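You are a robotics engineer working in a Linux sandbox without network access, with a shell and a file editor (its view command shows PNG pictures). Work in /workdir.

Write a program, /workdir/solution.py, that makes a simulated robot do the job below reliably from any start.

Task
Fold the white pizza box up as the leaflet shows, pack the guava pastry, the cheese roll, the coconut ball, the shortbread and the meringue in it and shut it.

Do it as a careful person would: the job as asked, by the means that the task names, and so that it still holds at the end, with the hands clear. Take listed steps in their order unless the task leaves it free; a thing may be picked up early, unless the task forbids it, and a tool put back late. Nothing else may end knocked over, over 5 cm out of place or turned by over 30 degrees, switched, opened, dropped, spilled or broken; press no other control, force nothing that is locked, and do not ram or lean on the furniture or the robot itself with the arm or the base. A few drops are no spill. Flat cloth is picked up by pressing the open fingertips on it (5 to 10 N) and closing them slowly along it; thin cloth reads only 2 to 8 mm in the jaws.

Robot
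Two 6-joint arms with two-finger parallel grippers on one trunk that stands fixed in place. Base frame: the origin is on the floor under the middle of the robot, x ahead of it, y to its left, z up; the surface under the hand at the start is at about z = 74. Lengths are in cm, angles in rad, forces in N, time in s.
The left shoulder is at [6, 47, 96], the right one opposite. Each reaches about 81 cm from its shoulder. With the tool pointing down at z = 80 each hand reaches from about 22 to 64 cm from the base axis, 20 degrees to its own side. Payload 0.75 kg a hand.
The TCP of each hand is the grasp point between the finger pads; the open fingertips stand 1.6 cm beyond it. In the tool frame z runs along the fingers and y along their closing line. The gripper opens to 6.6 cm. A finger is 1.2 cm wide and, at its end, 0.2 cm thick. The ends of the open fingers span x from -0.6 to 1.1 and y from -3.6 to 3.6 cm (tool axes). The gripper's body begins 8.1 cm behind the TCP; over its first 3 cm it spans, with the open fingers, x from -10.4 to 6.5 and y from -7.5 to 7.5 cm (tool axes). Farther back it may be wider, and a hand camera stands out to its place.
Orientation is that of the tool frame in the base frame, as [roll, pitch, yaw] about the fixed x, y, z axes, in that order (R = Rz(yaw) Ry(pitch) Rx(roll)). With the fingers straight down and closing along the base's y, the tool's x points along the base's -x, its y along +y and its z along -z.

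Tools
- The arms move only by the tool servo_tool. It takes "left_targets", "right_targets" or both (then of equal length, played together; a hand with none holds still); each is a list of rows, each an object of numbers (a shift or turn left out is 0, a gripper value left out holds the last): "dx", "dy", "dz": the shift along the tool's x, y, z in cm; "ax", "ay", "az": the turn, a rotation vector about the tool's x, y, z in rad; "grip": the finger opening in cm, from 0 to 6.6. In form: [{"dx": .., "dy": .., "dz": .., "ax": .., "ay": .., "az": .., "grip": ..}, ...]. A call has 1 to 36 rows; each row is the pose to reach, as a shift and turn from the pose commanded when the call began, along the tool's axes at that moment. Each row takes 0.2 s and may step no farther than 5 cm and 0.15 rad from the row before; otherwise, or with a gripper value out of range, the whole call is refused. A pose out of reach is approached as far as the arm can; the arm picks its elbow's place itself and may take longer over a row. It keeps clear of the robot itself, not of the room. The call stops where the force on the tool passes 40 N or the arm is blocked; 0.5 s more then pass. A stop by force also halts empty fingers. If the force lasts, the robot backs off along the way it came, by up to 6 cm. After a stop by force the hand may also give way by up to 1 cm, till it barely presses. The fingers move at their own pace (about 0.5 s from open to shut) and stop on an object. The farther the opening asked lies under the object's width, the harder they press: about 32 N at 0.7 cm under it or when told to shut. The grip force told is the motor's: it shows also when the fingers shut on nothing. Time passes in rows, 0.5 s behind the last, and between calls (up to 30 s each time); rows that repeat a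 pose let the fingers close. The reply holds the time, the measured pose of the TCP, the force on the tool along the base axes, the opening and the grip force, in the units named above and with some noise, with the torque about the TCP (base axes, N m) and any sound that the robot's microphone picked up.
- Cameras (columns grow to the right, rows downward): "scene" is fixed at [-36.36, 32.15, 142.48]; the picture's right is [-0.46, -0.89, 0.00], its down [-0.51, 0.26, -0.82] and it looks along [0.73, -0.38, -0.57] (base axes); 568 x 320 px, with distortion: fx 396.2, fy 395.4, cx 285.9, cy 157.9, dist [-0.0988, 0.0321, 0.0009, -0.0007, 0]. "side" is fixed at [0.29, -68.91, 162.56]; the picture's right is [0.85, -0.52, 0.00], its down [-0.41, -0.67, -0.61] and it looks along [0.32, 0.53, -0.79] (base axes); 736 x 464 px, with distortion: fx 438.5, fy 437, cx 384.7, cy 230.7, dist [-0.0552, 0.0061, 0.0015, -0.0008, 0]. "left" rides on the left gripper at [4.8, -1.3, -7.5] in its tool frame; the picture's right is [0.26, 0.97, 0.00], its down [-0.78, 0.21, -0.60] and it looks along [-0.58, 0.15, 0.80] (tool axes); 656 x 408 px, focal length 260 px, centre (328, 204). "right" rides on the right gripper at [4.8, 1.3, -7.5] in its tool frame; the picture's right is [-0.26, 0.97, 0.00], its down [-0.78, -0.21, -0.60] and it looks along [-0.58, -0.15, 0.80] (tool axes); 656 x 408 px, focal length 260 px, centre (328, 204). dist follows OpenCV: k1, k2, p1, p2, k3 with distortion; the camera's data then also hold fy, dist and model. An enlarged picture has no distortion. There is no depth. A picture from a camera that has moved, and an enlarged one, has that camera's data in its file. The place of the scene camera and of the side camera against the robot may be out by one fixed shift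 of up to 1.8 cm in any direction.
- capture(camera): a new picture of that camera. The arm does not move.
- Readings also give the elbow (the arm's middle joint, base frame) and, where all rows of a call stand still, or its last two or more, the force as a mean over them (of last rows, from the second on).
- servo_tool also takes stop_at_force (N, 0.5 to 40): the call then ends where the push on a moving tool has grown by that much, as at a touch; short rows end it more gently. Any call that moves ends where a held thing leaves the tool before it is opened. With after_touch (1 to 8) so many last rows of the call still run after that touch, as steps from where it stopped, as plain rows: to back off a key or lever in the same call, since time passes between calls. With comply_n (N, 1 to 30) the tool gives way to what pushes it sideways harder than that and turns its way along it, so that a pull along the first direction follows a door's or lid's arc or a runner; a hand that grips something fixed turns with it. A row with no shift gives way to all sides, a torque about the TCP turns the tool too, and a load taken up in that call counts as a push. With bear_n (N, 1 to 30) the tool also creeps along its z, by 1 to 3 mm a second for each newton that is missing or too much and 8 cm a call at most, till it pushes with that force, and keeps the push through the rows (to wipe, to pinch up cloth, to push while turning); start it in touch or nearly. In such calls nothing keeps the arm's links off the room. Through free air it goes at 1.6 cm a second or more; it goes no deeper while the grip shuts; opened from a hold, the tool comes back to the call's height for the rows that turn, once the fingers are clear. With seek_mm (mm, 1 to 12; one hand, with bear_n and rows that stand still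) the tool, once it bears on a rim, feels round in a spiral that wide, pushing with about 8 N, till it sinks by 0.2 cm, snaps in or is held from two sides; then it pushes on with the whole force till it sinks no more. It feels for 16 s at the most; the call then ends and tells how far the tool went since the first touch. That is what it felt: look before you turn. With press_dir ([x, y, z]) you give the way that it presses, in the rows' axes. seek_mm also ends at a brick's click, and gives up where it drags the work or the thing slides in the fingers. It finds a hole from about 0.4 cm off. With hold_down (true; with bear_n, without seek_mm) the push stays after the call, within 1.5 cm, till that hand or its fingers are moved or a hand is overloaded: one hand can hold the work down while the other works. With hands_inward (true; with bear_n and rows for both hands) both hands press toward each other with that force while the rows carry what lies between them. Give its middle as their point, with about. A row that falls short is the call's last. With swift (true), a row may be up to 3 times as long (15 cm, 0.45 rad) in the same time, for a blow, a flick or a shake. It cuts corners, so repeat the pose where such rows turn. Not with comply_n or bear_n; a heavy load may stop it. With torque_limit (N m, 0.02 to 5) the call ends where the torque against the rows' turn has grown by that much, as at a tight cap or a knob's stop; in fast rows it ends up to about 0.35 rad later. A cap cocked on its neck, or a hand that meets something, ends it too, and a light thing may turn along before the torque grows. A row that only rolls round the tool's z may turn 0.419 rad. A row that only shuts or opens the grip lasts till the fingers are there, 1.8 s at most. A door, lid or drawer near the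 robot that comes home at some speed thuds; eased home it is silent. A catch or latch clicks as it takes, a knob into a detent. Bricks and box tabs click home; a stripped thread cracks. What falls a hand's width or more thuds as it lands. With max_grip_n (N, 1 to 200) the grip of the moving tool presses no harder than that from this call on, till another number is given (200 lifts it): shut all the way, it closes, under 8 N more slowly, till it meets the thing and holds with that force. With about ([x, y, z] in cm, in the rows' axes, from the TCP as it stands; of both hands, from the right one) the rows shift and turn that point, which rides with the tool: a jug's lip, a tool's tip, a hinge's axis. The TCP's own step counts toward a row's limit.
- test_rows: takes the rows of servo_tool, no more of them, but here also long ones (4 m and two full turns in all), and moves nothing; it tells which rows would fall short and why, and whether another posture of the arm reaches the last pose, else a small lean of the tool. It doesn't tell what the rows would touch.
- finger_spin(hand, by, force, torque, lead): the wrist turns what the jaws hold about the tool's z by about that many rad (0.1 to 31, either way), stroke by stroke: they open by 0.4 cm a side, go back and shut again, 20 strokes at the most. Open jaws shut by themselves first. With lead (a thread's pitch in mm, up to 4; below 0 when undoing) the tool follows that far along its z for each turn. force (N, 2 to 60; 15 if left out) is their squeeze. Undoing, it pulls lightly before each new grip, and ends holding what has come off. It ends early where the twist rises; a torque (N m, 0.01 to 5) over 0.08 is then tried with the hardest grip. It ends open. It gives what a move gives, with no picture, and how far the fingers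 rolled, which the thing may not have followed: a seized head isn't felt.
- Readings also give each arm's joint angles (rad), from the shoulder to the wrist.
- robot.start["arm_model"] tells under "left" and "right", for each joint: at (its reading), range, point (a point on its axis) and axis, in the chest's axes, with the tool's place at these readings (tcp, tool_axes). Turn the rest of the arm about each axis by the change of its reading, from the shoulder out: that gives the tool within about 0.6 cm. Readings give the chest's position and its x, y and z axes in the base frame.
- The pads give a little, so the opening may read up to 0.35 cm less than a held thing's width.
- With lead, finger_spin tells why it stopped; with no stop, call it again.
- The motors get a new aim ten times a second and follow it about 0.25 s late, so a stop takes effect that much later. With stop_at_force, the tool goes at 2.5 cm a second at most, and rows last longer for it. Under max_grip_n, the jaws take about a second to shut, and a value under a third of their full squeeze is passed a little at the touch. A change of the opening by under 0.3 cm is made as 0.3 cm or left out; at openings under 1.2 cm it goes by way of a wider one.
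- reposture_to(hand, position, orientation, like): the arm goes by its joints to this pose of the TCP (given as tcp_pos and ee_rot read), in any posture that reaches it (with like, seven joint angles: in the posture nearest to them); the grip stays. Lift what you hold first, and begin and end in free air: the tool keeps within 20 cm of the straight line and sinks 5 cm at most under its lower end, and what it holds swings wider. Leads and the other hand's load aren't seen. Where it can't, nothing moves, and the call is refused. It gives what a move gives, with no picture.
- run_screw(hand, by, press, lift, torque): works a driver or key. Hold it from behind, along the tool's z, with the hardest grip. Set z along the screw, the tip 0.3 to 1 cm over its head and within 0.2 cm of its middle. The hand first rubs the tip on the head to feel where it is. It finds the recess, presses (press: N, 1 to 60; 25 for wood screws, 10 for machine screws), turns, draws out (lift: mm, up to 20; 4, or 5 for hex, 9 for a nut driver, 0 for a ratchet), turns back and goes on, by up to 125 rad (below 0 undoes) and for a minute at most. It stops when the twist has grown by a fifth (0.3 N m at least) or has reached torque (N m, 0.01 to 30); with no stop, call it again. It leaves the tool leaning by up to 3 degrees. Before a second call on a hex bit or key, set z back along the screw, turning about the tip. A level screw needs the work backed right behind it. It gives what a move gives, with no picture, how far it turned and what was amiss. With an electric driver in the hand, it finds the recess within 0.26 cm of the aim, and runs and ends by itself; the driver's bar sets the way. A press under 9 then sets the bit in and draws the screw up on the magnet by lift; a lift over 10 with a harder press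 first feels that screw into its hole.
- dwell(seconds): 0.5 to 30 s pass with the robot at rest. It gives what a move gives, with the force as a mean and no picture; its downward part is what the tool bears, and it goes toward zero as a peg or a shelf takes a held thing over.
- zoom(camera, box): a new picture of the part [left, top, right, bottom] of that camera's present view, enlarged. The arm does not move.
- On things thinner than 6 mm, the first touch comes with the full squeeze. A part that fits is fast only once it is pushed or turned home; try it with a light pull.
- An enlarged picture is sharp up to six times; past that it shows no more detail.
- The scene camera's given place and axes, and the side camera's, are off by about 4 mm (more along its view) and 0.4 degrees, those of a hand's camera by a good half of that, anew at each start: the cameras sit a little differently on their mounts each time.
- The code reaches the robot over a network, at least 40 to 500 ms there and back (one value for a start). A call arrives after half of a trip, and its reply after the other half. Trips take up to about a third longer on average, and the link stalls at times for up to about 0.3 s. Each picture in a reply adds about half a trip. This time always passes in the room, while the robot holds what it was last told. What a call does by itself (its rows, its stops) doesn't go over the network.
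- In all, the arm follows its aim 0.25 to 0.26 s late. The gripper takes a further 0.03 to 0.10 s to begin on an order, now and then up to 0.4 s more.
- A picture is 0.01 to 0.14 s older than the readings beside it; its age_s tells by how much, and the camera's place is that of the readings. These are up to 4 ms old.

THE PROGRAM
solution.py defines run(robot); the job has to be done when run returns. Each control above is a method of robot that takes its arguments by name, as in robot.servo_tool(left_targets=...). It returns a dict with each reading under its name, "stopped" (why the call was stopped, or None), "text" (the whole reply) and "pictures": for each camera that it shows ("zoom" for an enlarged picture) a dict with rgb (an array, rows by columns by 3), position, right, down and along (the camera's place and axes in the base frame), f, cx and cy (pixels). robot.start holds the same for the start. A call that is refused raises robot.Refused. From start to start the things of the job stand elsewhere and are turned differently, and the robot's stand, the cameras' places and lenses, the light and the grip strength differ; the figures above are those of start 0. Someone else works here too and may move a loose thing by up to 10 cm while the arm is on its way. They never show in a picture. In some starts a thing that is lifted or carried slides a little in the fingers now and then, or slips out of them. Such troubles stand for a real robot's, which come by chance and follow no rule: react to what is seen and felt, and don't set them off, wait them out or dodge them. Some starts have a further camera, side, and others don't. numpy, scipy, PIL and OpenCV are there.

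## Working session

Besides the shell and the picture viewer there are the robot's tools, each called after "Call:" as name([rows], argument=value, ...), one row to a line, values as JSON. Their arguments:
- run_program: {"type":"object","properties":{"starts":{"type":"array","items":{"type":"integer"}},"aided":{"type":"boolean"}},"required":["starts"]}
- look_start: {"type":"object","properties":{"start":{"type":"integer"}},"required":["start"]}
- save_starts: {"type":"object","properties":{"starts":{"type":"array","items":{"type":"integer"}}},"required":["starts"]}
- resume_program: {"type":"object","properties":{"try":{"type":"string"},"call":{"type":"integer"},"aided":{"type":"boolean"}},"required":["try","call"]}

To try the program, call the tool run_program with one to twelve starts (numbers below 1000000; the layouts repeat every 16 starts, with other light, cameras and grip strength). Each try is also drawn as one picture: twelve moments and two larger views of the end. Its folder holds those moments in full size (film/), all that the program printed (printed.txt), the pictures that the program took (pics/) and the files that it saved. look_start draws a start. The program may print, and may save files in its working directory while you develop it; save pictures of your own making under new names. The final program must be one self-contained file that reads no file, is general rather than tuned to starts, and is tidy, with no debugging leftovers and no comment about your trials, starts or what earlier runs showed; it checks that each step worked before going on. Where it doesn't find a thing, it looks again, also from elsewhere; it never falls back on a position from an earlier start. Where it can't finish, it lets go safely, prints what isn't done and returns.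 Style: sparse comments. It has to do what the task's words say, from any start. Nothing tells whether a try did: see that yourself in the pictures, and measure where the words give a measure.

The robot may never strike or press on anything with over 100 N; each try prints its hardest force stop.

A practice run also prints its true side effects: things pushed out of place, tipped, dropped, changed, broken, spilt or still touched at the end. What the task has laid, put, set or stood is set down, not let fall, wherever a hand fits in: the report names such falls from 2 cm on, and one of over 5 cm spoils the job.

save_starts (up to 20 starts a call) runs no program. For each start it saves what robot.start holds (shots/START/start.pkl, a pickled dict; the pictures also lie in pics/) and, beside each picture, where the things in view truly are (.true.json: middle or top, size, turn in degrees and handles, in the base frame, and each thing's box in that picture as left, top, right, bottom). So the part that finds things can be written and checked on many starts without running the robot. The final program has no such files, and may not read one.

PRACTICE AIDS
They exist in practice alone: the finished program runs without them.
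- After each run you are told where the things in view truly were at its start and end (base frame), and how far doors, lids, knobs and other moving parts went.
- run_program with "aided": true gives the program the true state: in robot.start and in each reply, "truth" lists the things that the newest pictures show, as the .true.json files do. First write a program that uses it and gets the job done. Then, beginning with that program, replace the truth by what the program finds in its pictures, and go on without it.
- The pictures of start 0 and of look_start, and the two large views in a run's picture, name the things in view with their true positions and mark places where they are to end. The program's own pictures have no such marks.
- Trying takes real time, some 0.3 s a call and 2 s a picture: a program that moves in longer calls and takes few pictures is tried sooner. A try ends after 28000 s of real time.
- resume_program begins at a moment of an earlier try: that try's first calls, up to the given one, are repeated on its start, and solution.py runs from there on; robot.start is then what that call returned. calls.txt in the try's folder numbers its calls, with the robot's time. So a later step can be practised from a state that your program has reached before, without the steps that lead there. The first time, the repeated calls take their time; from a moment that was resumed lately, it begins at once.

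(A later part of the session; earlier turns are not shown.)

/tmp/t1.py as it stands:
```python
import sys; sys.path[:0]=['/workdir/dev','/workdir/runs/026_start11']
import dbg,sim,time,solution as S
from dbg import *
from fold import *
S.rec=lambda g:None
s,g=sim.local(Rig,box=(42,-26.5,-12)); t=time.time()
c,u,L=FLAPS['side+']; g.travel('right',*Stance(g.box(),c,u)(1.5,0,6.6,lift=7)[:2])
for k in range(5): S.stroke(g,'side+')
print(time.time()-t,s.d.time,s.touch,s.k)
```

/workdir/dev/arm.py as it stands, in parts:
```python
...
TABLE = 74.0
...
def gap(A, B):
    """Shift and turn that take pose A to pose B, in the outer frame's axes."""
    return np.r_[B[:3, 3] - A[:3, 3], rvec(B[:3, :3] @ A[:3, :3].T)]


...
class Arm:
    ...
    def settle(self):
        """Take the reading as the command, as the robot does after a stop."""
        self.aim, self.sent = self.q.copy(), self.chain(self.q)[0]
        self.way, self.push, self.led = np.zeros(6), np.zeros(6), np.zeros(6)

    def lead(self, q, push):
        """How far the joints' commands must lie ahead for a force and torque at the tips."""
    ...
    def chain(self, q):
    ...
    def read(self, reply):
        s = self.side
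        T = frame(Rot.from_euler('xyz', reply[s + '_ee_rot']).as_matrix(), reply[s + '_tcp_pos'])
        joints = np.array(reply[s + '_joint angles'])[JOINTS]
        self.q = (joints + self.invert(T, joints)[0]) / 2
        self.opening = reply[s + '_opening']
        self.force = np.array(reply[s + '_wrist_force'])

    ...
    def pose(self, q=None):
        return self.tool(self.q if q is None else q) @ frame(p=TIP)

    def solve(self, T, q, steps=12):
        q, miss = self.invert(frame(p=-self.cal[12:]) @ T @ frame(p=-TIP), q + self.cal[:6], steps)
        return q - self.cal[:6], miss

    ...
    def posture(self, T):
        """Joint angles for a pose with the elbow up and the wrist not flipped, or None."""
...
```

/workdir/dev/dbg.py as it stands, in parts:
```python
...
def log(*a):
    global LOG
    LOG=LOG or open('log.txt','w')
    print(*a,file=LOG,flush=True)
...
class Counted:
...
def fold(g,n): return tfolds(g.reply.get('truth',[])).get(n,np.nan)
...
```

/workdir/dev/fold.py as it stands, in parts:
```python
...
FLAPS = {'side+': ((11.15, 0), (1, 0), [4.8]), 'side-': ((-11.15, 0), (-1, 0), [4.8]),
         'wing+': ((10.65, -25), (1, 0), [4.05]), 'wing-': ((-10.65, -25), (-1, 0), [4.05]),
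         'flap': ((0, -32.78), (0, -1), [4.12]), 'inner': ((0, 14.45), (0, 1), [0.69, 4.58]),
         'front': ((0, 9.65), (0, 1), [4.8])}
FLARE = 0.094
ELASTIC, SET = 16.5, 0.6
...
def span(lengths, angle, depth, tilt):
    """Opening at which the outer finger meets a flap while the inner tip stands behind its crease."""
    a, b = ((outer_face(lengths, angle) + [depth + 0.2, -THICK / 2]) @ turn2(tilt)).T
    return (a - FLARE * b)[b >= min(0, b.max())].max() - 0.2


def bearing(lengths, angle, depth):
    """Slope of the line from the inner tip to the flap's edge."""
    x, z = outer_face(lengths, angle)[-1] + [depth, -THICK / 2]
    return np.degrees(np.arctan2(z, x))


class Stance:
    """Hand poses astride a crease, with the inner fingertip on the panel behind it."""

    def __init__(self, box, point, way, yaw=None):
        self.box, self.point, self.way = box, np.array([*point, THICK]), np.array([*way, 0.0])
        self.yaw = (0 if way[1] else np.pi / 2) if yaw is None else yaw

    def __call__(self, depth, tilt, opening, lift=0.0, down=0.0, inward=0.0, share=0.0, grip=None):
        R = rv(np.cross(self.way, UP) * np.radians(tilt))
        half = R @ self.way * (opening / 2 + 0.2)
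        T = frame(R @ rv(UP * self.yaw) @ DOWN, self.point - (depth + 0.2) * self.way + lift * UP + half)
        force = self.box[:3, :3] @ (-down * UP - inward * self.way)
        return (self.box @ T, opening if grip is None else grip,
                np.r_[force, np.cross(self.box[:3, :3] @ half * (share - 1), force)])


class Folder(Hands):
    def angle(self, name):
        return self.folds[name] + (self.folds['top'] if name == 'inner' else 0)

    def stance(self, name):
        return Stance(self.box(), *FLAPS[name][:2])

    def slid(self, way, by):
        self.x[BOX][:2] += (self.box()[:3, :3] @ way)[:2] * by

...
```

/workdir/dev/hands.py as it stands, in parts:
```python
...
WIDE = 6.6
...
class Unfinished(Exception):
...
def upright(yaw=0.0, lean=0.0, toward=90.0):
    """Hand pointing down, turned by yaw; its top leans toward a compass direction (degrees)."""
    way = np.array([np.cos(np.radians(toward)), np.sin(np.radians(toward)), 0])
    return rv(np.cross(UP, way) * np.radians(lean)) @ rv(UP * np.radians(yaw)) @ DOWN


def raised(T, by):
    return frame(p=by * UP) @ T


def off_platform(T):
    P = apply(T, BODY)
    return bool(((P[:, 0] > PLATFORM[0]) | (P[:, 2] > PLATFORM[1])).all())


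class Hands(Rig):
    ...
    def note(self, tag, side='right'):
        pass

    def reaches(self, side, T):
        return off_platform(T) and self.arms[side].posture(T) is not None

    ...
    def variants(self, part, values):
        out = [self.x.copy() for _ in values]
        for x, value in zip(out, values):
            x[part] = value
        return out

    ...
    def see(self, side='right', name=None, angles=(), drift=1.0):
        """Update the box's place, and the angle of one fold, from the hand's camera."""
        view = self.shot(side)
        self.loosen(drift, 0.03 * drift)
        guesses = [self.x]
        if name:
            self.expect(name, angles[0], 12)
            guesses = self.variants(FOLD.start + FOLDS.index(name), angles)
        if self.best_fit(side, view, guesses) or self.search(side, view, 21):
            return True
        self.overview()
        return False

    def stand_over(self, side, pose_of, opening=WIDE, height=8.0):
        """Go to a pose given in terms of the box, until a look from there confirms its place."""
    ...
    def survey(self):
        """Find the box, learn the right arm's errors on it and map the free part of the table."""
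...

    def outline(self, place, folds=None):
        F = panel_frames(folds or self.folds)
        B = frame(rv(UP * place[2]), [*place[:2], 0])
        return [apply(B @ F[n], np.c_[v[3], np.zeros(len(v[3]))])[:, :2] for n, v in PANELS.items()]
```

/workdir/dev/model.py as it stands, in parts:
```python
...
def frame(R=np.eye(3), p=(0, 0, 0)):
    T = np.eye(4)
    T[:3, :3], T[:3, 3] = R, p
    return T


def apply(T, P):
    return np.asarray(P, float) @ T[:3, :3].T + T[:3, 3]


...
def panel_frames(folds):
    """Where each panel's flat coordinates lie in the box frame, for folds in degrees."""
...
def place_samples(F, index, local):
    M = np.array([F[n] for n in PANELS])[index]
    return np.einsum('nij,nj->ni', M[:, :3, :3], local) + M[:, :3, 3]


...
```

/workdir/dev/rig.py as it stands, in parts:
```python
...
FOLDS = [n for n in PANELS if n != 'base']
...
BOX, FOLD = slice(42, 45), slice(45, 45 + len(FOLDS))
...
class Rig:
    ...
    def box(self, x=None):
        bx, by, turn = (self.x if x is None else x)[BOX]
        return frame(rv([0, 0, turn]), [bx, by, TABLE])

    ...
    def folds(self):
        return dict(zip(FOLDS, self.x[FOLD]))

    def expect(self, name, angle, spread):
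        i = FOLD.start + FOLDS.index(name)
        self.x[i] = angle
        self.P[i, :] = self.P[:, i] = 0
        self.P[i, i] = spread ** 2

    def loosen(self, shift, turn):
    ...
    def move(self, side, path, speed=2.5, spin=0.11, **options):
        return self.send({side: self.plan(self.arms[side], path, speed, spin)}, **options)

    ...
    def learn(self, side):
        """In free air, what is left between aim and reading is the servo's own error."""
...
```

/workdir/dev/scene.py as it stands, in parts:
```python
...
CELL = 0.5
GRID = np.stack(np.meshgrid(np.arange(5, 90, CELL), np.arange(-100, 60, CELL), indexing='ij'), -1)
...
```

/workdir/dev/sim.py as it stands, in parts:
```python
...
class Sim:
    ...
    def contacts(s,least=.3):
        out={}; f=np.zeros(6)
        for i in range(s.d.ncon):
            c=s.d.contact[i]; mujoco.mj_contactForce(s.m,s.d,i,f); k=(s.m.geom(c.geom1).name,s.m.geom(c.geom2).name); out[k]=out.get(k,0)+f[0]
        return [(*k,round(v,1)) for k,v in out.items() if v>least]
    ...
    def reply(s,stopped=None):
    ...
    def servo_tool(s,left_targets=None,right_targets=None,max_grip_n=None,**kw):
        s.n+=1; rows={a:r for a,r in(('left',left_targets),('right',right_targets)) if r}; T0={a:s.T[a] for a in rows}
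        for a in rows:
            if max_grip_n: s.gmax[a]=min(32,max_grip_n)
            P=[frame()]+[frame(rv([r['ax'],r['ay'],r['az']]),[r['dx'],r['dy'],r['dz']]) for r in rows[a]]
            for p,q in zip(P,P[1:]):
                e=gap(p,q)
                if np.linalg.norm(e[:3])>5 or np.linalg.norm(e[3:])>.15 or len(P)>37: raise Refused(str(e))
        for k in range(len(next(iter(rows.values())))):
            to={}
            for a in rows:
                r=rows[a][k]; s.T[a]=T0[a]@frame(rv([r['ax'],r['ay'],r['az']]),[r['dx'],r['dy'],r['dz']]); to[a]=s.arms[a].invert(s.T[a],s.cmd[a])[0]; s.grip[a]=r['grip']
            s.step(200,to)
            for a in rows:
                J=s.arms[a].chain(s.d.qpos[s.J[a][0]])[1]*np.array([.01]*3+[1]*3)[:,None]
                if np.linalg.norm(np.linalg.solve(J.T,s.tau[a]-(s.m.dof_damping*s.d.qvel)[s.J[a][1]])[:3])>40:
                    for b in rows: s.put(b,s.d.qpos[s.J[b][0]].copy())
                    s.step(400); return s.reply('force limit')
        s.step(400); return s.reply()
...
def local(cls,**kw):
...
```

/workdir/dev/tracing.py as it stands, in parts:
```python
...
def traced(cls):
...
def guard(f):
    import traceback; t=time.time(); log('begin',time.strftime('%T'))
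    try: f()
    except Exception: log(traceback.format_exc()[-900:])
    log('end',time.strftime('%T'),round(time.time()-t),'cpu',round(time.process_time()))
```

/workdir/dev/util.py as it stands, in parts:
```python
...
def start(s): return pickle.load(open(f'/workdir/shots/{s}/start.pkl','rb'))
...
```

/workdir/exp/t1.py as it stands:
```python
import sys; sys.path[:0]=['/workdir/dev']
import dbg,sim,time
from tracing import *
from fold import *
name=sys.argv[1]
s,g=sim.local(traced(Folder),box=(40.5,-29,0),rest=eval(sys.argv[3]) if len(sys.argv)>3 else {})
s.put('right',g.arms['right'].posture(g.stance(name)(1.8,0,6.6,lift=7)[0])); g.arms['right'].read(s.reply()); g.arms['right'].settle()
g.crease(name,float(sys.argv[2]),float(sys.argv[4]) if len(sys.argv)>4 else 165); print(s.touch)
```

```bash
cd /workdir; python - <<'E'
p='/workdir/dev/fold.py'; s=open(p).read()
a=s.index("def bearing("); b=s.index("class Stance")
s=s[:a]+s[b:]
a=s.index("    def slid(")
s=s[:a]+'''    def let_go(self, side='right', opening=WIDE, by=6.5):
        arm = self.arms[side]
        T = arm.pose(arm.aim)
        self.move(side, [(T, opening), (raised(T, 0.5), opening), (raised(T, by), opening)])
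        self.learn(side)

    def step_off(self, S, path, depth):
        """Open and straighten the hand while it still holds the card down, then lift it."""
        if self.move('right', path + [S(depth, 0, WIDE, lift=0.5), S(depth, 0, WIDE, lift=7)], 2.5, 0.125):
            self.learn('right')
        else:
            self.let_go()

    def pry(self, name):
        """Pinch a low flap's edge against the card behind its crease, and tilt the hand to raise it."""
        S, arm, lengths = self.stance(name), self.arms['right'], FLAPS[name][2]
        rest = self.angle(name)
        if rest < 5:
            d, tilt, w = WIDE - span(lengths, rest, 0, 0) + 0.6, -2.6, WIDE - 0.2
            path = [S(d - 1.5, -5, WIDE, lift=1.2), S(d - 1.5, -5, WIDE, lift=0.35),
                    S(d - 1.5, -5, WIDE, lift=0.3, down=2, share=2),
                    S(d - 0.1, -5, WIDE, lift=0.3, down=2, inward=2, share=2), S(d, tilt, WIDE, down=20, inward=3, share=1)]
        else:
            d, tilt, w = WIDE - 0.5 - span(lengths, rest, 0, 0), -1, WIDE - 0.6
            path = [S(d, tilt, WIDE, lift=1.2), S(d, tilt, WIDE, lift=0.1), S(d, tilt, WIDE, down=20, inward=3)]
        low = rest < 12
        ok = self.move('right', path, 1.5)
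        self.note('press')
        ok = ok and self.move('right', [S(d, tilt, w, down=20, inward=3, grip=w - 1.3)], max_grip_n=13 if low else 10)
        self.note('close')
        drag = 0.0
        for tilts, force, rate in (((2, 6, 10, 15, 20), 13 if low else 10, 100), ((26, 32, 38, 43, 48), 9, 40)):
            if not ok or self.reply['right_grip_force'] < 3:
                break
            w, drag = arm.opening, 0.5 * low
            ok = self.move('right', [S(d + drag * min(1, t / 20), t, w - (t - tilt) / rate, down=22 if low else 20,
                                       inward=6 if low and t <= 20 else 3, grip=w - 2) for t in tilts], 0.5, 0.11, max_grip_n=force)
            tilt = tilts[-1]
            self.note('tilt')
        if ok:
            self.step_off(S, [S(d + drag, tilt * 0.6, min(WIDE, arm.opening + 0.6), down=14), S(d + drag, 0, WIDE, down=14)], d + drag)
        else:
            self.let_go()
        return rest + 1.25 * tilt

    def sweep(self, name, top):
        """Close the outer finger on a raised flap, whose edge slides up it as the flap bends over."""
        S, lengths = self.stance(name), FLAPS[name][2]
        rest = self.angle(name)
        d = min(3.6, WIDE - 0.5 - span(lengths, rest, 0, 0))

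        def at(angle, slack=0.0, **push):
            tilt = np.clip(angle - 80, 0, 50)
            return S(d, tilt, np.clip(span(lengths, angle, d, tilt) + slack, 0, WIDE), **push)

        angles = np.linspace(rest, top, int((top - rest) / 7) + 2)
        ok = self.move('right', [S(d, 0, WIDE, lift=1.2), S(d, 0, WIDE, lift=0.1), S(d, 0, WIDE, down=19, inward=3)]
                       + [at(a, down=21, inward=4) for a in angles], 2, 0.125, max_grip_n=200)
        self.note(f'sweep {d:.1f} {top:.0f}')
        if ok:
            self.step_off(S, [at(a, 0.2, down=15) for a in np.linspace(top, 80, 4)[1:]] + [S(d, 0, WIDE, down=12)], d)
        else:
            self.let_go()
        return top

    def crease(self, name, enough, top=140):
        """Bend a flap again and again until it stays up at the angle wanted."""
        for _ in range(9):
            before = self.angle(name)
            if before >= enough:
                return
            T = self.stance(name)(1.8, 0, WIDE, lift=7)[0]
            if np.linalg.norm(gap(T, self.arms['right'].pose())[:2]) > 3.5:
                self.stand_over('right', lambda: self.stance(name)(1.8, 0, WIDE, lift=7)[0])
            peak = self.pry(name) if before < 32 else self.sweep(name, top)
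            settled = max(before, SET * (peak - ELASTIC * len(FLAPS[name][2])))
            self.note('up')
            self.see('right', name, [settled, (settled + before) / 2, before])
        raise Unfinished(f'the {name} does not stay up')
'''
open(p,'w').write(s)
p='/workdir/dev/arm.py'; s=open(p).read()
s=s.replace("        self.way, self.push, self.led = np.zeros(6), np.zeros(6), np.zeros(6)\n","        self.way, self.push, self.led = np.zeros(6), np.zeros(6), np.zeros(6)\n        self.doubt[:, 0, 0] += np.radians(0.4) ** 2\n")
open(p,'w').write(s)
E
python exp/t1.py side+ 68 2>&1 | cut -c1-200;  python exp/t1.py wing- 68 2>&1 | cut -c1-200 | grep -v 'press\|close'
```

```text
press     #1 t3 r (9.2 -0.0 0.3) (15.8 -0.0 0.0) e(0.4 -0.0 0.0) F(25 7 22) w6.63/1 box(40.4 -29.0 0.1 0.0 0.0) 
close     #2 t4 r (9.1 -0.1 0.3) (15.5 -0.1 0.1) e(0.3 -0.1 0.0) F(23 7 14) w6.48/13 box(40.1 -29.1 0.1 0.0 0.0) 
tilt      #3 t5 r (8.9 -0.2 0.3) (13.3 -0.2 1.9) e(-0.1 -0.2 -0.3) F(20 5 15) w4.61/6 box(38.2 -29.2 0.1 0.0 0.0) side+=22
tilt      #4 t7 r (8.4 -0.2 0.4) (11.4 -0.3 3.8) e(0.4 -0.3 0.2) F(11 3 29) w4.53/9 box(37.7 -29.1 -0.7 0.0 0.0) side+=50
up        #5 t10 r (8.4 -0.0 7.4) (15.0 -0.0 7.4) e(0.1 -0.0 0.1) F(-5 -1 -5) w6.60/0 box(37.3 -29.3 -0.4 0.0 0.0) side+=20
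press     #6 t13 r (9.3 0.0 0.3) (15.9 0.0 0.1) e(-0.2 0.0 -0.0) F(6 1 29) w6.60/0 box(37.3 -29.3 -0.4 0.0 0.0) side+=20
close     #7 t13 r (9.3 0.0 0.3) (15.5 0.0 0.2) e(-0.1 0.0 -0.0) F(16 4 18) w6.23/10 box(37.3 -29.3 -0.4 0.0 0.0) side+=21
tilt      #8 t15 r (9.9 -0.1 0.3) (14.0 -0.0 1.8) e(-0.3 -0.1 -0.3) F(13 5 16) w4.35/6 box(36.1 -29.4 -0.1 0.0 0.0) side+=41
tilt      #9 t17 r (9.6 -0.1 0.4) (12.4 -0.1 3.6) e(0.4 -0.1 0.2) F(12 3 27) w4.19/9 box(35.8 -29.4 -0.5 0.0 0.0) side+=70
up        #10 t20 r (9.5 0.0 7.3) (16.1 0.0 7.3) e(-0.0 0.0 0.0) F(-4 -1 -5) w6.60/0 box(35.4 -29.5 -0.2 0.0 0.0) side+=32
sweep 2.2 165 #11 t26 r (9.3 0.1 0.9) (9.8 0.1 1.5) e(0.5 0.1 0.5) F(10 2 31) w0.79/14 box(35.2 -29.6 -0.1 0.0 0.0) side+=136 fear+=-7 bear+=-8
up        #12 t30 r (9.0 0.0 7.3) (15.6 0.0 7.3) e(-0.0 0.0 0.0) F(-4 -1 -6) w6.60/0 box(34.9 -29.7 0.0 0.0 0.0) side+=71
{}
up        #2 t4 r (-11.2 -25.1 6.9) (-4.6 -25.1 7.4) e(0.0 -0.0 0.1) F(-1 0 -9) w6.60/0 box(40.6 -29.0 0.2 0.0 0.0) 
up        #5 t9 r (-14.6 -25.0 6.5) (-8.0 -25.1 6.8) e(0.1 -0.0 0.0) F(-1 -0 -10) w6.60/0 box(40.6 -29.0 0.2 0.0 0.0) 
up        #7 t13 r (-14.7 -25.0 6.5) (-8.1 -25.1 6.8) e(0.0 -0.0 -0.0) F(-1 -0 -10) w6.60/0 box(40.6 -29.0 0.3 0.0 0.0) 
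up        #9 t17 r (-14.7 -25.0 6.5) (-8.1 -25.0 6.8) e(0.0 -0.0 0.0) F(-1 -0 -10) w6.60/0 box(40.6 -29.0 0.3 0.0 0.0) 
up        #11 t21 r (-14.7 -25.0 6.5) (-8.1 -25.0 6.8) e(0.0 -0.0 -0.0) F(-1 -0 -10) w6.60/0 box(40.6 -29.0 0.3 0.0 0.0) 
up        #13 t25 r (-14.7 -25.0 6.5) (-8.1 -25.0 6.8) e(-0.0 -0.0 -0.0) F(-1 -0 -10) w6.60/0 box(40.6 -29.0 0.3 0.0 0.0) 
up        #15 t29 r (-14.7 -25.0 6.5) (-8.1 -25.0 6.8) e(-0.0 -0.0 0.0) F(-1 -0 -10) w6.60/0 box(40.7 -29.0 0.3 0.0 0.0) 
up        #17 t33 r (-14.7 -25.0 6.5) (-8.1 -25.0 6.8) e(-0.0 -0.0 0.0) F(-1 -0 -10) w6.60/0 box(40.7 -29.0 0.3 0.0 0.0) 
up        #19 t37 r (-14.7 -25.0 6.5) (-8.1 -25.0 6.8) e(-0.0 -0.0 0.0) F(-1 -0 -10) w6.60/0 box(40.7 -29.0 0.3 0.0 0.0) 
Traceback (most recent call last):
  File "/workdir/exp/t1.py", line 8, in <module>
    g.crease(name,float(sys.argv[2]),float(sys.argv[4]) if len(sys.argv)>4 else 165); print(s.touch)
    ~~~~~~~~^^^^^^^^^^^^^^^^^^^^^^^^^^^^^^^^^^^^^^^^^^^^^^^^^^^^^^^^^^^^^^^^^^^^^^^^
  File "/workdir/dev/fold.py", line 134, in crease
    raise Unfinished(f'the {name} does not stay up')
hands.Unfinished: the wing- does not stay up
```

```bash
cd /workdir; python exp/t1.py wing- 68 2>&1 | cut -c1-200 | head -5; python - <<'E'
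import sys; sys.path[:0]=['/workdir/dev']
from dbg import *
from hands import *
import util
a=Arm('right',util.start(11))
for p in((28,-54),(28,-45),(28,-29),(32,-54),(40,-62),(52,-29),(52,-54),(40,-12)):
    q=a.posture(frame(upright(90),(*p,74.3))); T,J,_=a.chain(q); Jp=J[:3]+np.cross(J[3:].T,T[:3,:3]@TIP).T
    C=Jp@np.diag(1/STIFFNESS)@Jp.T
    fr=np.linalg.solve(J.T,np.diag(STIFFNESS*a.band))[:3]
    print(p,q,'stiff z',round(1/C[2,2],1),'x',round(1/C[0,0],1),'y',round(1/C[1,1],1),'friction N',abs(fr).sum(1))
E
```

```text
press     #1 t2 r (-11.3 -25.0 0.3) (-4.7 -25.1 0.8) e(0.0 0.0 0.0) F(2 -1 1) w6.60/0 box(40.6 -29.0 0.2 0.0 0.0)  force limit
close     #1 t2 r (-11.3 -25.0 0.3) (-4.7 -25.1 0.8) e(0.0 0.0 0.0) F(2 -1 1) w6.60/0 box(40.6 -29.0 0.2 0.0 0.0)  force limit
up        #2 t4 r (-11.2 -25.1 6.9) (-4.6 -25.1 7.4) e(0.0 -0.0 0.1) F(-1 0 -9) w6.60/0 box(40.6 -29.0 0.2 0.0 0.0) 
press     #4 t7 r (-14.7 -25.0 0.0) (-8.1 -25.1 0.3) e(0.0 0.0 0.0) F(0 -0 1) w6.62/1 box(40.6 -29.0 0.3 0.0 0.0)  force limit
close     #4 t7 r (-14.7 -25.0 0.0) (-8.1 -25.1 0.3) e(0.0 0.0 0.0) F(0 -0 1) w6.62/1 box(40.6 -29.0 0.3 0.0 0.0)  force limit
(28, -54) [-0.3   0.22  2.56 -0.    0.36 -1.87] stiff z 35.4 x 6.5 y 11.1 friction N [11.58  4.74 12.24]
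(28, -45) [ 0.1   0.21  2.59 -0.    0.34 -1.47] stiff z 38.8 x 6.3 y 12.8 friction N [11.68  2.64 12.73]
(28, -29) [ 0.69  0.32  2.35 -0.    0.47 -0.88] stiff z 23.2 x 7.0 y 7.1 friction N [10.21  8.75  9.84]
(32, -54) [-0.25  0.29  2.42 -0.    0.43 -1.82] stiff z 25.8 x 6.5 y 8.5 friction N [12.03  4.18 10.48]
(40, -62) [-0.41  0.48  2.02 -0.    0.64 -1.98] stiff z 13.4 x 6.5 y 4.8 friction N [13.03  6.28  7.6 ]
(52, -29) [ 0.38  0.77  1.43 -0.    0.95 -1.19] stiff z 7.5 x 6.5 y 2.8 friction N [17.92  7.63  5.7 ]
(52, -54) [-0.14  0.69  1.59 -0.    0.86 -1.72] stiff z 8.5 x 7.8 y 2.9 friction N [17.02  3.15  6.06]
(40, -12) [ 0.8   0.76  1.45 -0.    0.93 -0.77] stiff z 7.7 x 3.9 y 4.0 friction N [13.42 13.89  5.76]
```

```bash
cd /workdir; cat > exp/t2.py <<'E'
import sys; sys.path[:0]=['/workdir/dev']
import dbg,sim,time
from tracing import *
from fold import *
name='wing-'
s,g=sim.local(traced(Folder),box=(40.5,-29,0))
s.put('right',g.arms['right'].posture(g.stance(name)(1.8,0,6.6,lift=7)[0])); g.arms['right'].read(s.reply()); g.arms['right'].settle()
S=g.stance(name); d=3.35; g.note('0')
for p in [S(d - 1.5, -5, WIDE, lift=1.2), S(d - 1.5, -5, WIDE, lift=0.35),
                    S(d - 1.5, -5, WIDE, lift=0.3, down=2, share=2),
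                    S(d - 0.1, -5, WIDE, lift=0.3, down=2, inward=2, share=2), S(d, -2.6, WIDE, down=20, inward=3, share=1)]:
    g.move('right',[p],1.5); g.note('x'); print([c for c in s.contacts() if 'right' in c[0]+c[1]])
E
python exp/t2.py
```

```text
0         #0 t0 r (-15.5 -25.0 7.3) (-8.9 -25.0 7.3) e(0.0 0.0 0.0) F(0 0 0) w6.60/0 box(40.5 -29.0 -0.0 0.0 0.0) 
x         #1 t2 r (-15.5 -25.0 0.8) (-8.9 -25.0 1.4) e(-0.1 0.0 -0.1) F(4 0 11) w6.60/0 box(40.5 -29.0 0.0 0.0 0.0) 
[]
x         #2 t2 r (-15.5 -25.0 0.0) (-8.9 -25.0 0.6) e(-0.1 0.0 -0.0) F(4 0 13) w6.60/0 box(40.5 -29.0 0.0 0.0 0.0) 
[('table', 'rightf1', np.float64(11.1))]
x         #3 t3 r (-15.5 -25.0 0.0) (-8.9 -25.0 0.6) e(-0.1 0.0 0.0) F(3 0 19) w6.60/0 box(40.5 -29.0 0.0 0.0 0.0) 
[('table', 'rightf1', np.float64(16.9))]
x         #4 t4 r (-13.9 -25.1 0.0) (-7.3 -25.0 0.6) e(0.1 -0.0 0.0) F(-11 1 10) w6.62/1 box(40.9 -28.8 1.1 0.0 0.0) 
[('table', 'rightf1', np.float64(4.1))]
x         #5 t5 r (-13.9 -25.1 0.0) (-7.3 -25.0 0.3) e(0.0 -0.0 0.0) F(-11 1 30) w6.61/0 box(40.9 -28.8 1.1 0.0 0.0) 
[('table', 'rightf1', np.float64(24.3))]
```

```bash
cd /workdir; sed -i 's/\[:3\])>40:/[:3])>45:/' dev/sim.py; python - <<'E'
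p='/workdir/dev/hands.py'; s=open(p).read()
a=s.index("    def outline(")
s=s[:a]+'''    def outline(self, place):
        F, B = panel_frames(self.folds), box_at(place)
        return [apply(B @ F[n], np.c_[v[3], np.zeros(len(v[3]))])[:, :2] for n, v in PANELS.items()]

    def clearance(self, places):
        """Free table round the parts of the box that lie low, at each of these places."""
        P = place_samples(panel_frames(self.folds), S_PANEL, S_POINT)
        P = P[P[:, 2] < 1.5][::3]
        c, s = np.cos(places[:, 2:]), np.sin(places[:, 2:])
        i = (places[:, :1] + c * P[:, 0] - s * P[:, 1] - GRID[0, 0, 0]) / CELL
        j = (places[:, 1:2] + s * P[:, 0] + c * P[:, 1] - GRID[0, 0, 1]) / CELL
        return self.room[np.clip(i.round().astype(int), 0, len(GRID) - 1),
                         np.clip(j.round().astype(int), 0, GRID.shape[1] - 1)].min(1)

    def let_go(self, side='right', opening=WIDE, by=6.5):
        arm = self.arms[side]
        T = arm.pose(arm.aim)
        self.move(side, [(T, opening), (raised(T, 0.5), opening), (raised(T, by), opening)])
        self.learn(side)

    def make_room(self, want, needs, margin=2.5):
        """Unless the hands reach all that they need to, bring the box to the nearest free place where they do."""
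        def fits(place):
            return all(self.reaches(side, T) for side, T in needs(box_at(place)))

        for _ in range(4):
            if fits(self.x[BOX]):
                return True
            steps = np.stack(np.meshgrid(np.arange(-7, 7.1, 0.5), np.arange(-12, 12.1, 1.5), np.radians([-8, -4, 0, 4, 8])), -1).reshape(-1, 3)
            places = steps + [*want, 0]
            room = self.clearance(places)
            cost = np.linalg.norm(steps * [1, 0.4, 12], axis=1) + 2.5 * np.maximum(0, margin - room)
            order = [i for i in cost.argsort() if room[i] > 0.4 and places[i, 0] > self.table_edge + 7][:400]
            place = next((p for p in places[order] if fits(p) and fits(p - [0.5, 0, 0]) and fits(p + [0.5, -0.7, 0])), None)
            if place is None:
                return False
            self.shift_box(place)
        return fits(self.x[BOX])

    def shift_box(self, place):
        """Carry the box by a raised side, or drag it under the fingertips while it is flat."""
        holds = [frame(upright(90), (s * 11.5, y, 2.3)) for s, n in ((1, 'side+'), (-1, 'side-')) for y in (-3, 4)
                 if self.folds[n] > 55]
        hold = next((H for H in holds if self.reaches('right', self.box() @ H) and self.reaches('right', box_at(place) @ H)), None)
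        if hold is None:
            place = np.r_[place[:2], self.x[BOX][2]]
            H = frame(upright(0), (3, 0, THICK))
            self.stand_over('right', lambda: raised(self.box() @ H, 7))
            A, B = self.box() @ H, box_at(place) @ H
            way = (B - A)[:3, 3] / (np.linalg.norm((B - A)[:3, 3]) + 1e-6)
            down = np.r_[-12 * UP, 0, 0, 0]
            pull = down + np.r_[5 * way, 0, 0, 0]
            self.move('right', [(raised(A, 0.5), WIDE), (A, WIDE, down), (A, WIDE, pull), (B, WIDE, pull), (B, WIDE, down)], 1.5)
            self.let_go()
        else:
            self.stand_over('right', lambda: raised(self.box() @ hold, 5.5))
            A, B = self.box() @ hold, box_at(place) @ hold
            self.move('right', [(A, 3.5), (A, 2), (A, 1), (A, 0), (A, 0), (raised(A, 0.15), 0)], 2, max_grip_n=200)
            self.move('right', [(raised(B, 0.15), 0)], 1.5, 0.06)
            self.move('right', [(B, 1), (B, 2.5), (B, 4), (raised(B, 5.5), WIDE)])
            self.learn('right')
        self.x[BOX] = place
        self.note('shifted')
        self.see(drift=1.3)
'''
s=s.replace("def off_platform(T):","def box_at(place):\n    return frame(rv(UP * place[2]), [*place[:2], TABLE])\n\n\ndef off_platform(T):")
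open(p,'w').write(s)
p='/workdir/dev/fold.py'; s=open(p).read()
a=s.index("    def let_go("); b=s.index("    def step_off(")
s=s[:a]+s[b:]
a=s.index("    def crease(")
s=s[:a]+'''    def crease(self, name, enough, top=140):
        """Bend a flap again and again until it stays up at the angle wanted."""
        point, way, lengths = FLAPS[name]

        def needs(box):
            S, d = Stance(box, point, way), WIDE - span(lengths, min(60, self.angle(name)), 0, 0)
            first = S(d - 0.9, -5, WIDE) if self.angle(name) < 5 else S(min(3.6, d - 0.5), -1, WIDE)
            return [('right', first[0]), ('right', raised(first[0], 7)), ('right', S(2, 50, 2)[0])]

        def over():
            return self.stance(name)(1.8, 0, WIDE, lift=7)[0]

        for _ in range(9):
            if self.angle(name) >= enough:
                return
            if not self.make_room(BENCH, needs):
                raise Unfinished(f'there is no room to fold the {name}')
            if np.linalg.norm(gap(over(), self.arms['right'].pose()) * [1, 1, 0.5, 9, 9, 9]) > 3.5:
                self.stand_over('right', over)
                continue
            before = self.angle(name)
            peak = self.pry(name) if before < 32 else self.sweep(name, top)
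            settled = max(before, SET * (peak - ELASTIC * len(lengths)))
            self.note('up')
            self.see('right', name, [settled, (settled + before) / 2, before])
        raise Unfinished(f'the {name} does not stay up')

    def tuck_ear(self, name):
        """With one fingertip planted inside the corner, swing the other round it, taking the ear along."""
        sx, sy = (1 if name[-1] == '+' else -1), (1 if name[0] == 'f' else -1)

        def at(box, swing, opening, **more):
            way = (sx * np.sin(np.radians(swing)), sy * np.cos(np.radians(swing)))
            return Stance(box, (sx * 9.8, sy * 5.7), way, -np.radians(swing) * sx * sy)(0, 5, opening, **more)

        arc = ((40, 6.6), (20, 6.0), (0, 5.2), (-20, 4.2), (-32, 3.2), (-38, 2.3))
        for _ in range(4):
            if self.folds[name] > 58:
                return
            if not self.make_room(BENCH, lambda box: [('right', at(box, *p)[0]) for p in arc[::5]]):
                raise Unfinished(f'there is no room to fold the {name}')
            self.stand_over('right', lambda: at(self.box(), *arc[0], lift=7)[0])
            B, before = self.box(), self.folds[name]
            ok = self.move('right', [at(B, *arc[0], lift=1), at(B, *arc[0], lift=0.1)] + [at(B, *p, down=18) for p in arc[:1] + arc], 2, 0.11, max_grip_n=200)
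            self.note('ear')
            if ok and self.move('right', [at(B, *arc[-2], down=16), at(B, -10, 5.5, down=14), at(B, -10, 5.5, lift=0.7), at(B, -10, WIDE, lift=7)], 2.5, 0.125):
                self.learn('right')
            else:
                self.let_go()
            self.see('right', name, [68, 40, before])
        raise Unfinished(f'the {name} does not stay in')
'''
s=s.replace("FLARE = 0.094","BENCH = (41.0, -29.0)\nFLARE = 0.094")
s=s.replace("class Folder(Hands):\n","class Folder(Hands):\n")
open(p,'w').write(s)
p='/workdir/dev/rig.py'; s=open(p).read()
s=s.replace('''        i = FOLD.start + FOLDS.index(name)
        self.x[i] = angle
        self.P[i, :] = self.P[:, i] = 0
        self.P[i, i] = spread ** 2
''','''        i = FOLD.start + FOLDS.index(name)
        self.x[i] = angle
        self.P[i, :] = self.P[:, i] = 0
        self.P[i, i] = spread ** 2
''')
open(p,'w').write(s)
p='/workdir/dev/hands.py'; s=open(p).read()
s=s.replace('''        if name:
            self.expect(name, angles[0], 12)
            guesses = self.variants(FOLD.start + FOLDS.index(name), angles)
''','''        for n in FOLDS:
            if self.folds[n] > 10:
                self.P[FOLD, FOLD][FOLDS.index(n), FOLDS.index(n)] += 1.0
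        if name:
            names = ['top', 'inner'] if name == 'inner' else [name]
            angles = np.array(angles) / len(names)
            for n in names:
                self.expect(n, angles[0], 12 / len(names))
            guesses = self.variants([FOLD.start + FOLDS.index(n) for n in names], angles)
''')
open(p,'w').write(s)
E
cat > solution.py <<'E'
import sys; sys.path.insert(0,'/workdir/dev')
from tracing import *
from fold import *
def run(robot):
    g=traced(Folder)(Counted(robot))
    def go():
        g.survey()
        for n in('side+','side-'): log('---',n); g.crease(n,66); g.note('done')
        for n in('fear+','fear-','bear-','bear+'): log('---',n); g.tuck_ear(n); g.note('done')
        log('--- inner'); g.crease('inner',58,145); g.note('done')
    guard(go)
E
cat > exp/t3.py <<'E'
import sys; sys.path[:0]=['/workdir/dev']
import dbg,sim,time
from tracing import *
from fold import *
s,g=sim.local(traced(Folder),box=(36,-27,-12),rest={'side+':70})
g.crease('side-',66)
for n in('fear+','fear-','bear-','bear+'): log('---',n); g.tuck_ear(n); g.note('done')
g.crease('inner',58,145); print(s.touch)
E
python exp/t3.py | grep -v '^press\|^close'| cut -c1-190
```

```text
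shifted   #4 t9 r (8.2 -2.9 8.0) (14.8 -2.9 8.0) e(-0.0 0.1 0.2) F(-4 -1 -5) w6.60/0 box(40.1 -28.8 0.0 0.0 0.0) side+=69
tilt      #8 t16 r (-15.0 0.0 2.6) (-9.1 0.0 0.3) e(-0.8 0.0 0.0) F(-22 -7 33) w6.25/13 box(40.4 -28.9 -0.2 0.0 0.0) side+=70 side-=32
tilt      #9 t17 r (-11.9 -0.3 3.5) (-9.2 -0.3 0.4) e(-0.5 -0.3 -0.5) F(-17 -5 19) w4.09/0 box(42.1 -29.1 -1.5 0.0 0.0) side+=70 side-=20
up        #10 t21 r (-14.9 0.0 7.3) (-8.3 0.1 7.3) e(-0.0 0.1 0.0) F(-1 -1 -8) w6.60/0 box(42.3 -29.1 -1.8 0.0 0.0) side+=70 side-=20
tilt      #13 t25 r (-14.7 -0.2 1.9) (-10.7 -0.2 0.4) e(-0.5 -0.2 -0.2) F(-16 -6 24) w4.29/10 box(42.8 -29.2 -2.0 0.0 0.0) side+=70 side-=42
tilt      #14 t27 r (-12.8 -0.1 3.6) (-10.1 -0.1 0.4) e(-0.8 -0.1 0.3) F(-24 -9 34) w4.17/9 box(43.3 -29.1 -1.8 0.0 0.0) side+=70 side-=72
up        #15 t30 r (-16.1 0.1 7.3) (-9.5 0.1 7.3) e(-0.1 0.1 0.0) F(-2 -1 -8) w6.60/0 box(43.5 -29.1 -1.9 0.0 0.0) side+=70 side-=32
sweep 2.2 140 #16 t36 r (-10.2 -0.2 1.5) (-9.4 -0.2 0.4) e(-0.5 -0.2 0.0) F(-24 -8 30) w1.38/1 box(43.6 -29.1 -2.0 0.0 0.0) side+=70 side-=132 fear-=-3 bear-=-3
up        #17 t39 r (-15.6 0.0 7.3) (-9.0 -0.0 7.3) e(0.0 -0.0 0.0) F(-2 -1 -8) w6.60/0 box(43.8 -29.1 -2.1 0.0 0.0) side+=70 side-=69
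--- fear+
ear       #19 t49 r (8.2 7.0 0.5) (9.6 5.1 0.3) e(-0.2 -0.6 0.0) F(-24 -13 26) w2.34/2 box(43.8 -29.0 -2.0 0.0 0.0) side+=67 side-=69 fear+=128
done      #20 t51 r (8.6 12.0 7.9) (9.8 5.6 7.3) e(0.1 -0.1 0.0) F(-5 -3 -5) w6.60/0 box(43.9 -29.1 -2.1 0.0 0.0) side+=69 side-=69 fear+=69
--- fear-
ear       #22 t58 r (-8.3 7.5 0.5) (-9.7 5.7 0.3) e(0.1 0.0 0.0) F(9 8 13) w2.32/1 box(43.9 -29.1 -2.2 0.0 0.0) side+=70 side-=70 fear+=69 fear-=123
done      #23 t61 r (-8.3 12.7 7.9) (-9.5 6.3 7.3) e(0.0 -0.0 0.0) F(-2 -2 -6) w6.60/0 box(43.7 -29.5 -1.7 0.0 0.0) side+=70 side-=69 fear+=69 fear-=65
--- bear-
ear       #25 t68 r (-9.6 -6.3 0.3) (-8.3 -8.1 0.5) e(0.1 -0.6 -0.0) F(7 -1 26) w2.28/0 box(43.7 -29.5 -1.6 0.0 0.0) side+=70 side-=72 fear+=69 fear-=65 bear-=116
done      #26 t70 r (-9.7 -6.4 7.3) (-8.5 -12.8 7.9) e(0.0 0.0 0.0) F(-2 -0 -8) w6.60/0 box(43.6 -29.0 -2.2 0.0 0.0) side+=70 side-=69 fear+=69 fear-=65 bear-=60
--- bear+
ear       #28 t78 r (9.3 -5.4 0.3) (8.0 -7.2 0.5) e(-0.5 0.3 0.0) F(-21 -6 25) w2.28/0 box(43.6 -29.0 -2.2 0.0 0.0) side+=70 side-=69 fear+=69 fear-=65 bear+=124 bear-=60
done      #29 t80 r (9.4 -6.0 7.3) (8.3 -12.4 7.9) e(0.0 0.0 0.0) F(-4 -1 -5) w6.60/0 box(44.1 -28.7 -2.2 0.0 0.0) side+=69 side-=69 fear+=69 fear-=65 bear+=65 bear-=60
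up        #33 t88 r (-0.0 13.9 7.3) (-0.0 7.3 7.3) e(-0.0 0.1 0.0) F(-4 -2 -5) w6.60/0 box(43.9 -29.8 -2.0 0.0 0.0) side+=70 side-=70 fear+=68 fear-=65 bear+=65 bear-=60
up        #37 t95 r (-0.0 13.9 7.3) (-0.0 7.3 7.3) e(-0.0 0.0 0.0) F(-4 -2 -5) w6.60/0 box(43.8 -30.8 -1.7 0.0 0.0) side+=70 side-=70 fear+=68 fear-=65 bear+=65 bear-=60
tilt      #41 t101 r (-0.5 10.8 1.4) (-0.4 7.9 0.3) e(-0.4 0.3 -0.3) F(11 14 14) w3.02/0 box(43.6 -33.5 -1.0 0.0 0.0) side+=70 side-=70 fear+=68 fear-=65 bear+=65 bear-=60
up        #42 t103 r (-0.0 13.4 7.3) (-0.0 6.8 7.3) e(-0.0 0.0 0.0) F(-3 -3 -5) w6.60/0 box(43.5 -34.4 -0.9 0.0 0.0) side+=70 side-=70 fear+=68 fear-=65 bear+=65 bear-=60
tilt      #45 t109 r (-0.4 10.8 1.4) (-0.4 7.9 0.3) e(-0.4 0.3 -0.3) F(11 13 14) w3.02/0 box(43.3 -37.1 -0.3 0.0 0.0) side+=70 side-=70 fear+=68 fear-=65 bear+=64 bear-=60
up        #46 t111 r (0.0 13.4 7.3) (0.0 6.8 7.3) e(0.0 -0.0 0.0) F(-3 -2 -6) w6.60/0 box(43.2 -38.0 -0.3 0.0 0.0) side+=70 side-=70 fear+=68 fear-=65 bear+=64 bear-=60
tilt      #49 t117 r (-0.4 10.8 1.4) (-0.4 8.0 0.3) e(-0.4 0.3 -0.3) F(9 12 13) w3.03/0 box(43.1 -40.6 0.3 0.0 0.0) side+=70 side-=70 fear+=68 fear-=65 bear+=64 bear-=60
up        #50 t119 r (-0.0 13.4 7.3) (-0.0 6.8 7.3) e(-0.0 0.0 0.0) F(-3 -2 -6) w6.60/0 box(43.0 -41.5 0.3 0.0 0.0) side+=70 side-=70 fear+=68 fear-=65 bear+=64 bear-=60
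tilt      #53 t124 r (-0.4 10.6 1.4) (-0.4 7.8 0.3) e(-0.4 0.1 -0.3) F(8 10 12) w3.04/0 box(42.9 -44.3 0.9 0.0 0.0) side+=70 side-=70 fear+=68 fear-=65 bear+=64 bear-=60
up        #54 t127 r (-0.0 13.5 7.3) (-0.0 6.9 7.3) e(-0.0 0.1 -0.0) F(-3 -1 -6) w6.60/0 box(42.9 -44.8 0.8 0.0 0.0) side+=70 side-=70 fear+=68 fear-=65 bear+=64 bear-=60Traceback (most recent call last):
  File "/workdir/exp/t3.py", line 8, in <module>
    g.crease('inner',58,145); print(s.touch)
    ~~~~~~~~^^^^^^^^^^^^^^^^
  File "/workdir/dev/fold.py", line 141, in crease
    raise Unfinished(f'the {name} does not stay up')
hands.Unfinished: the inner does not stay up
```

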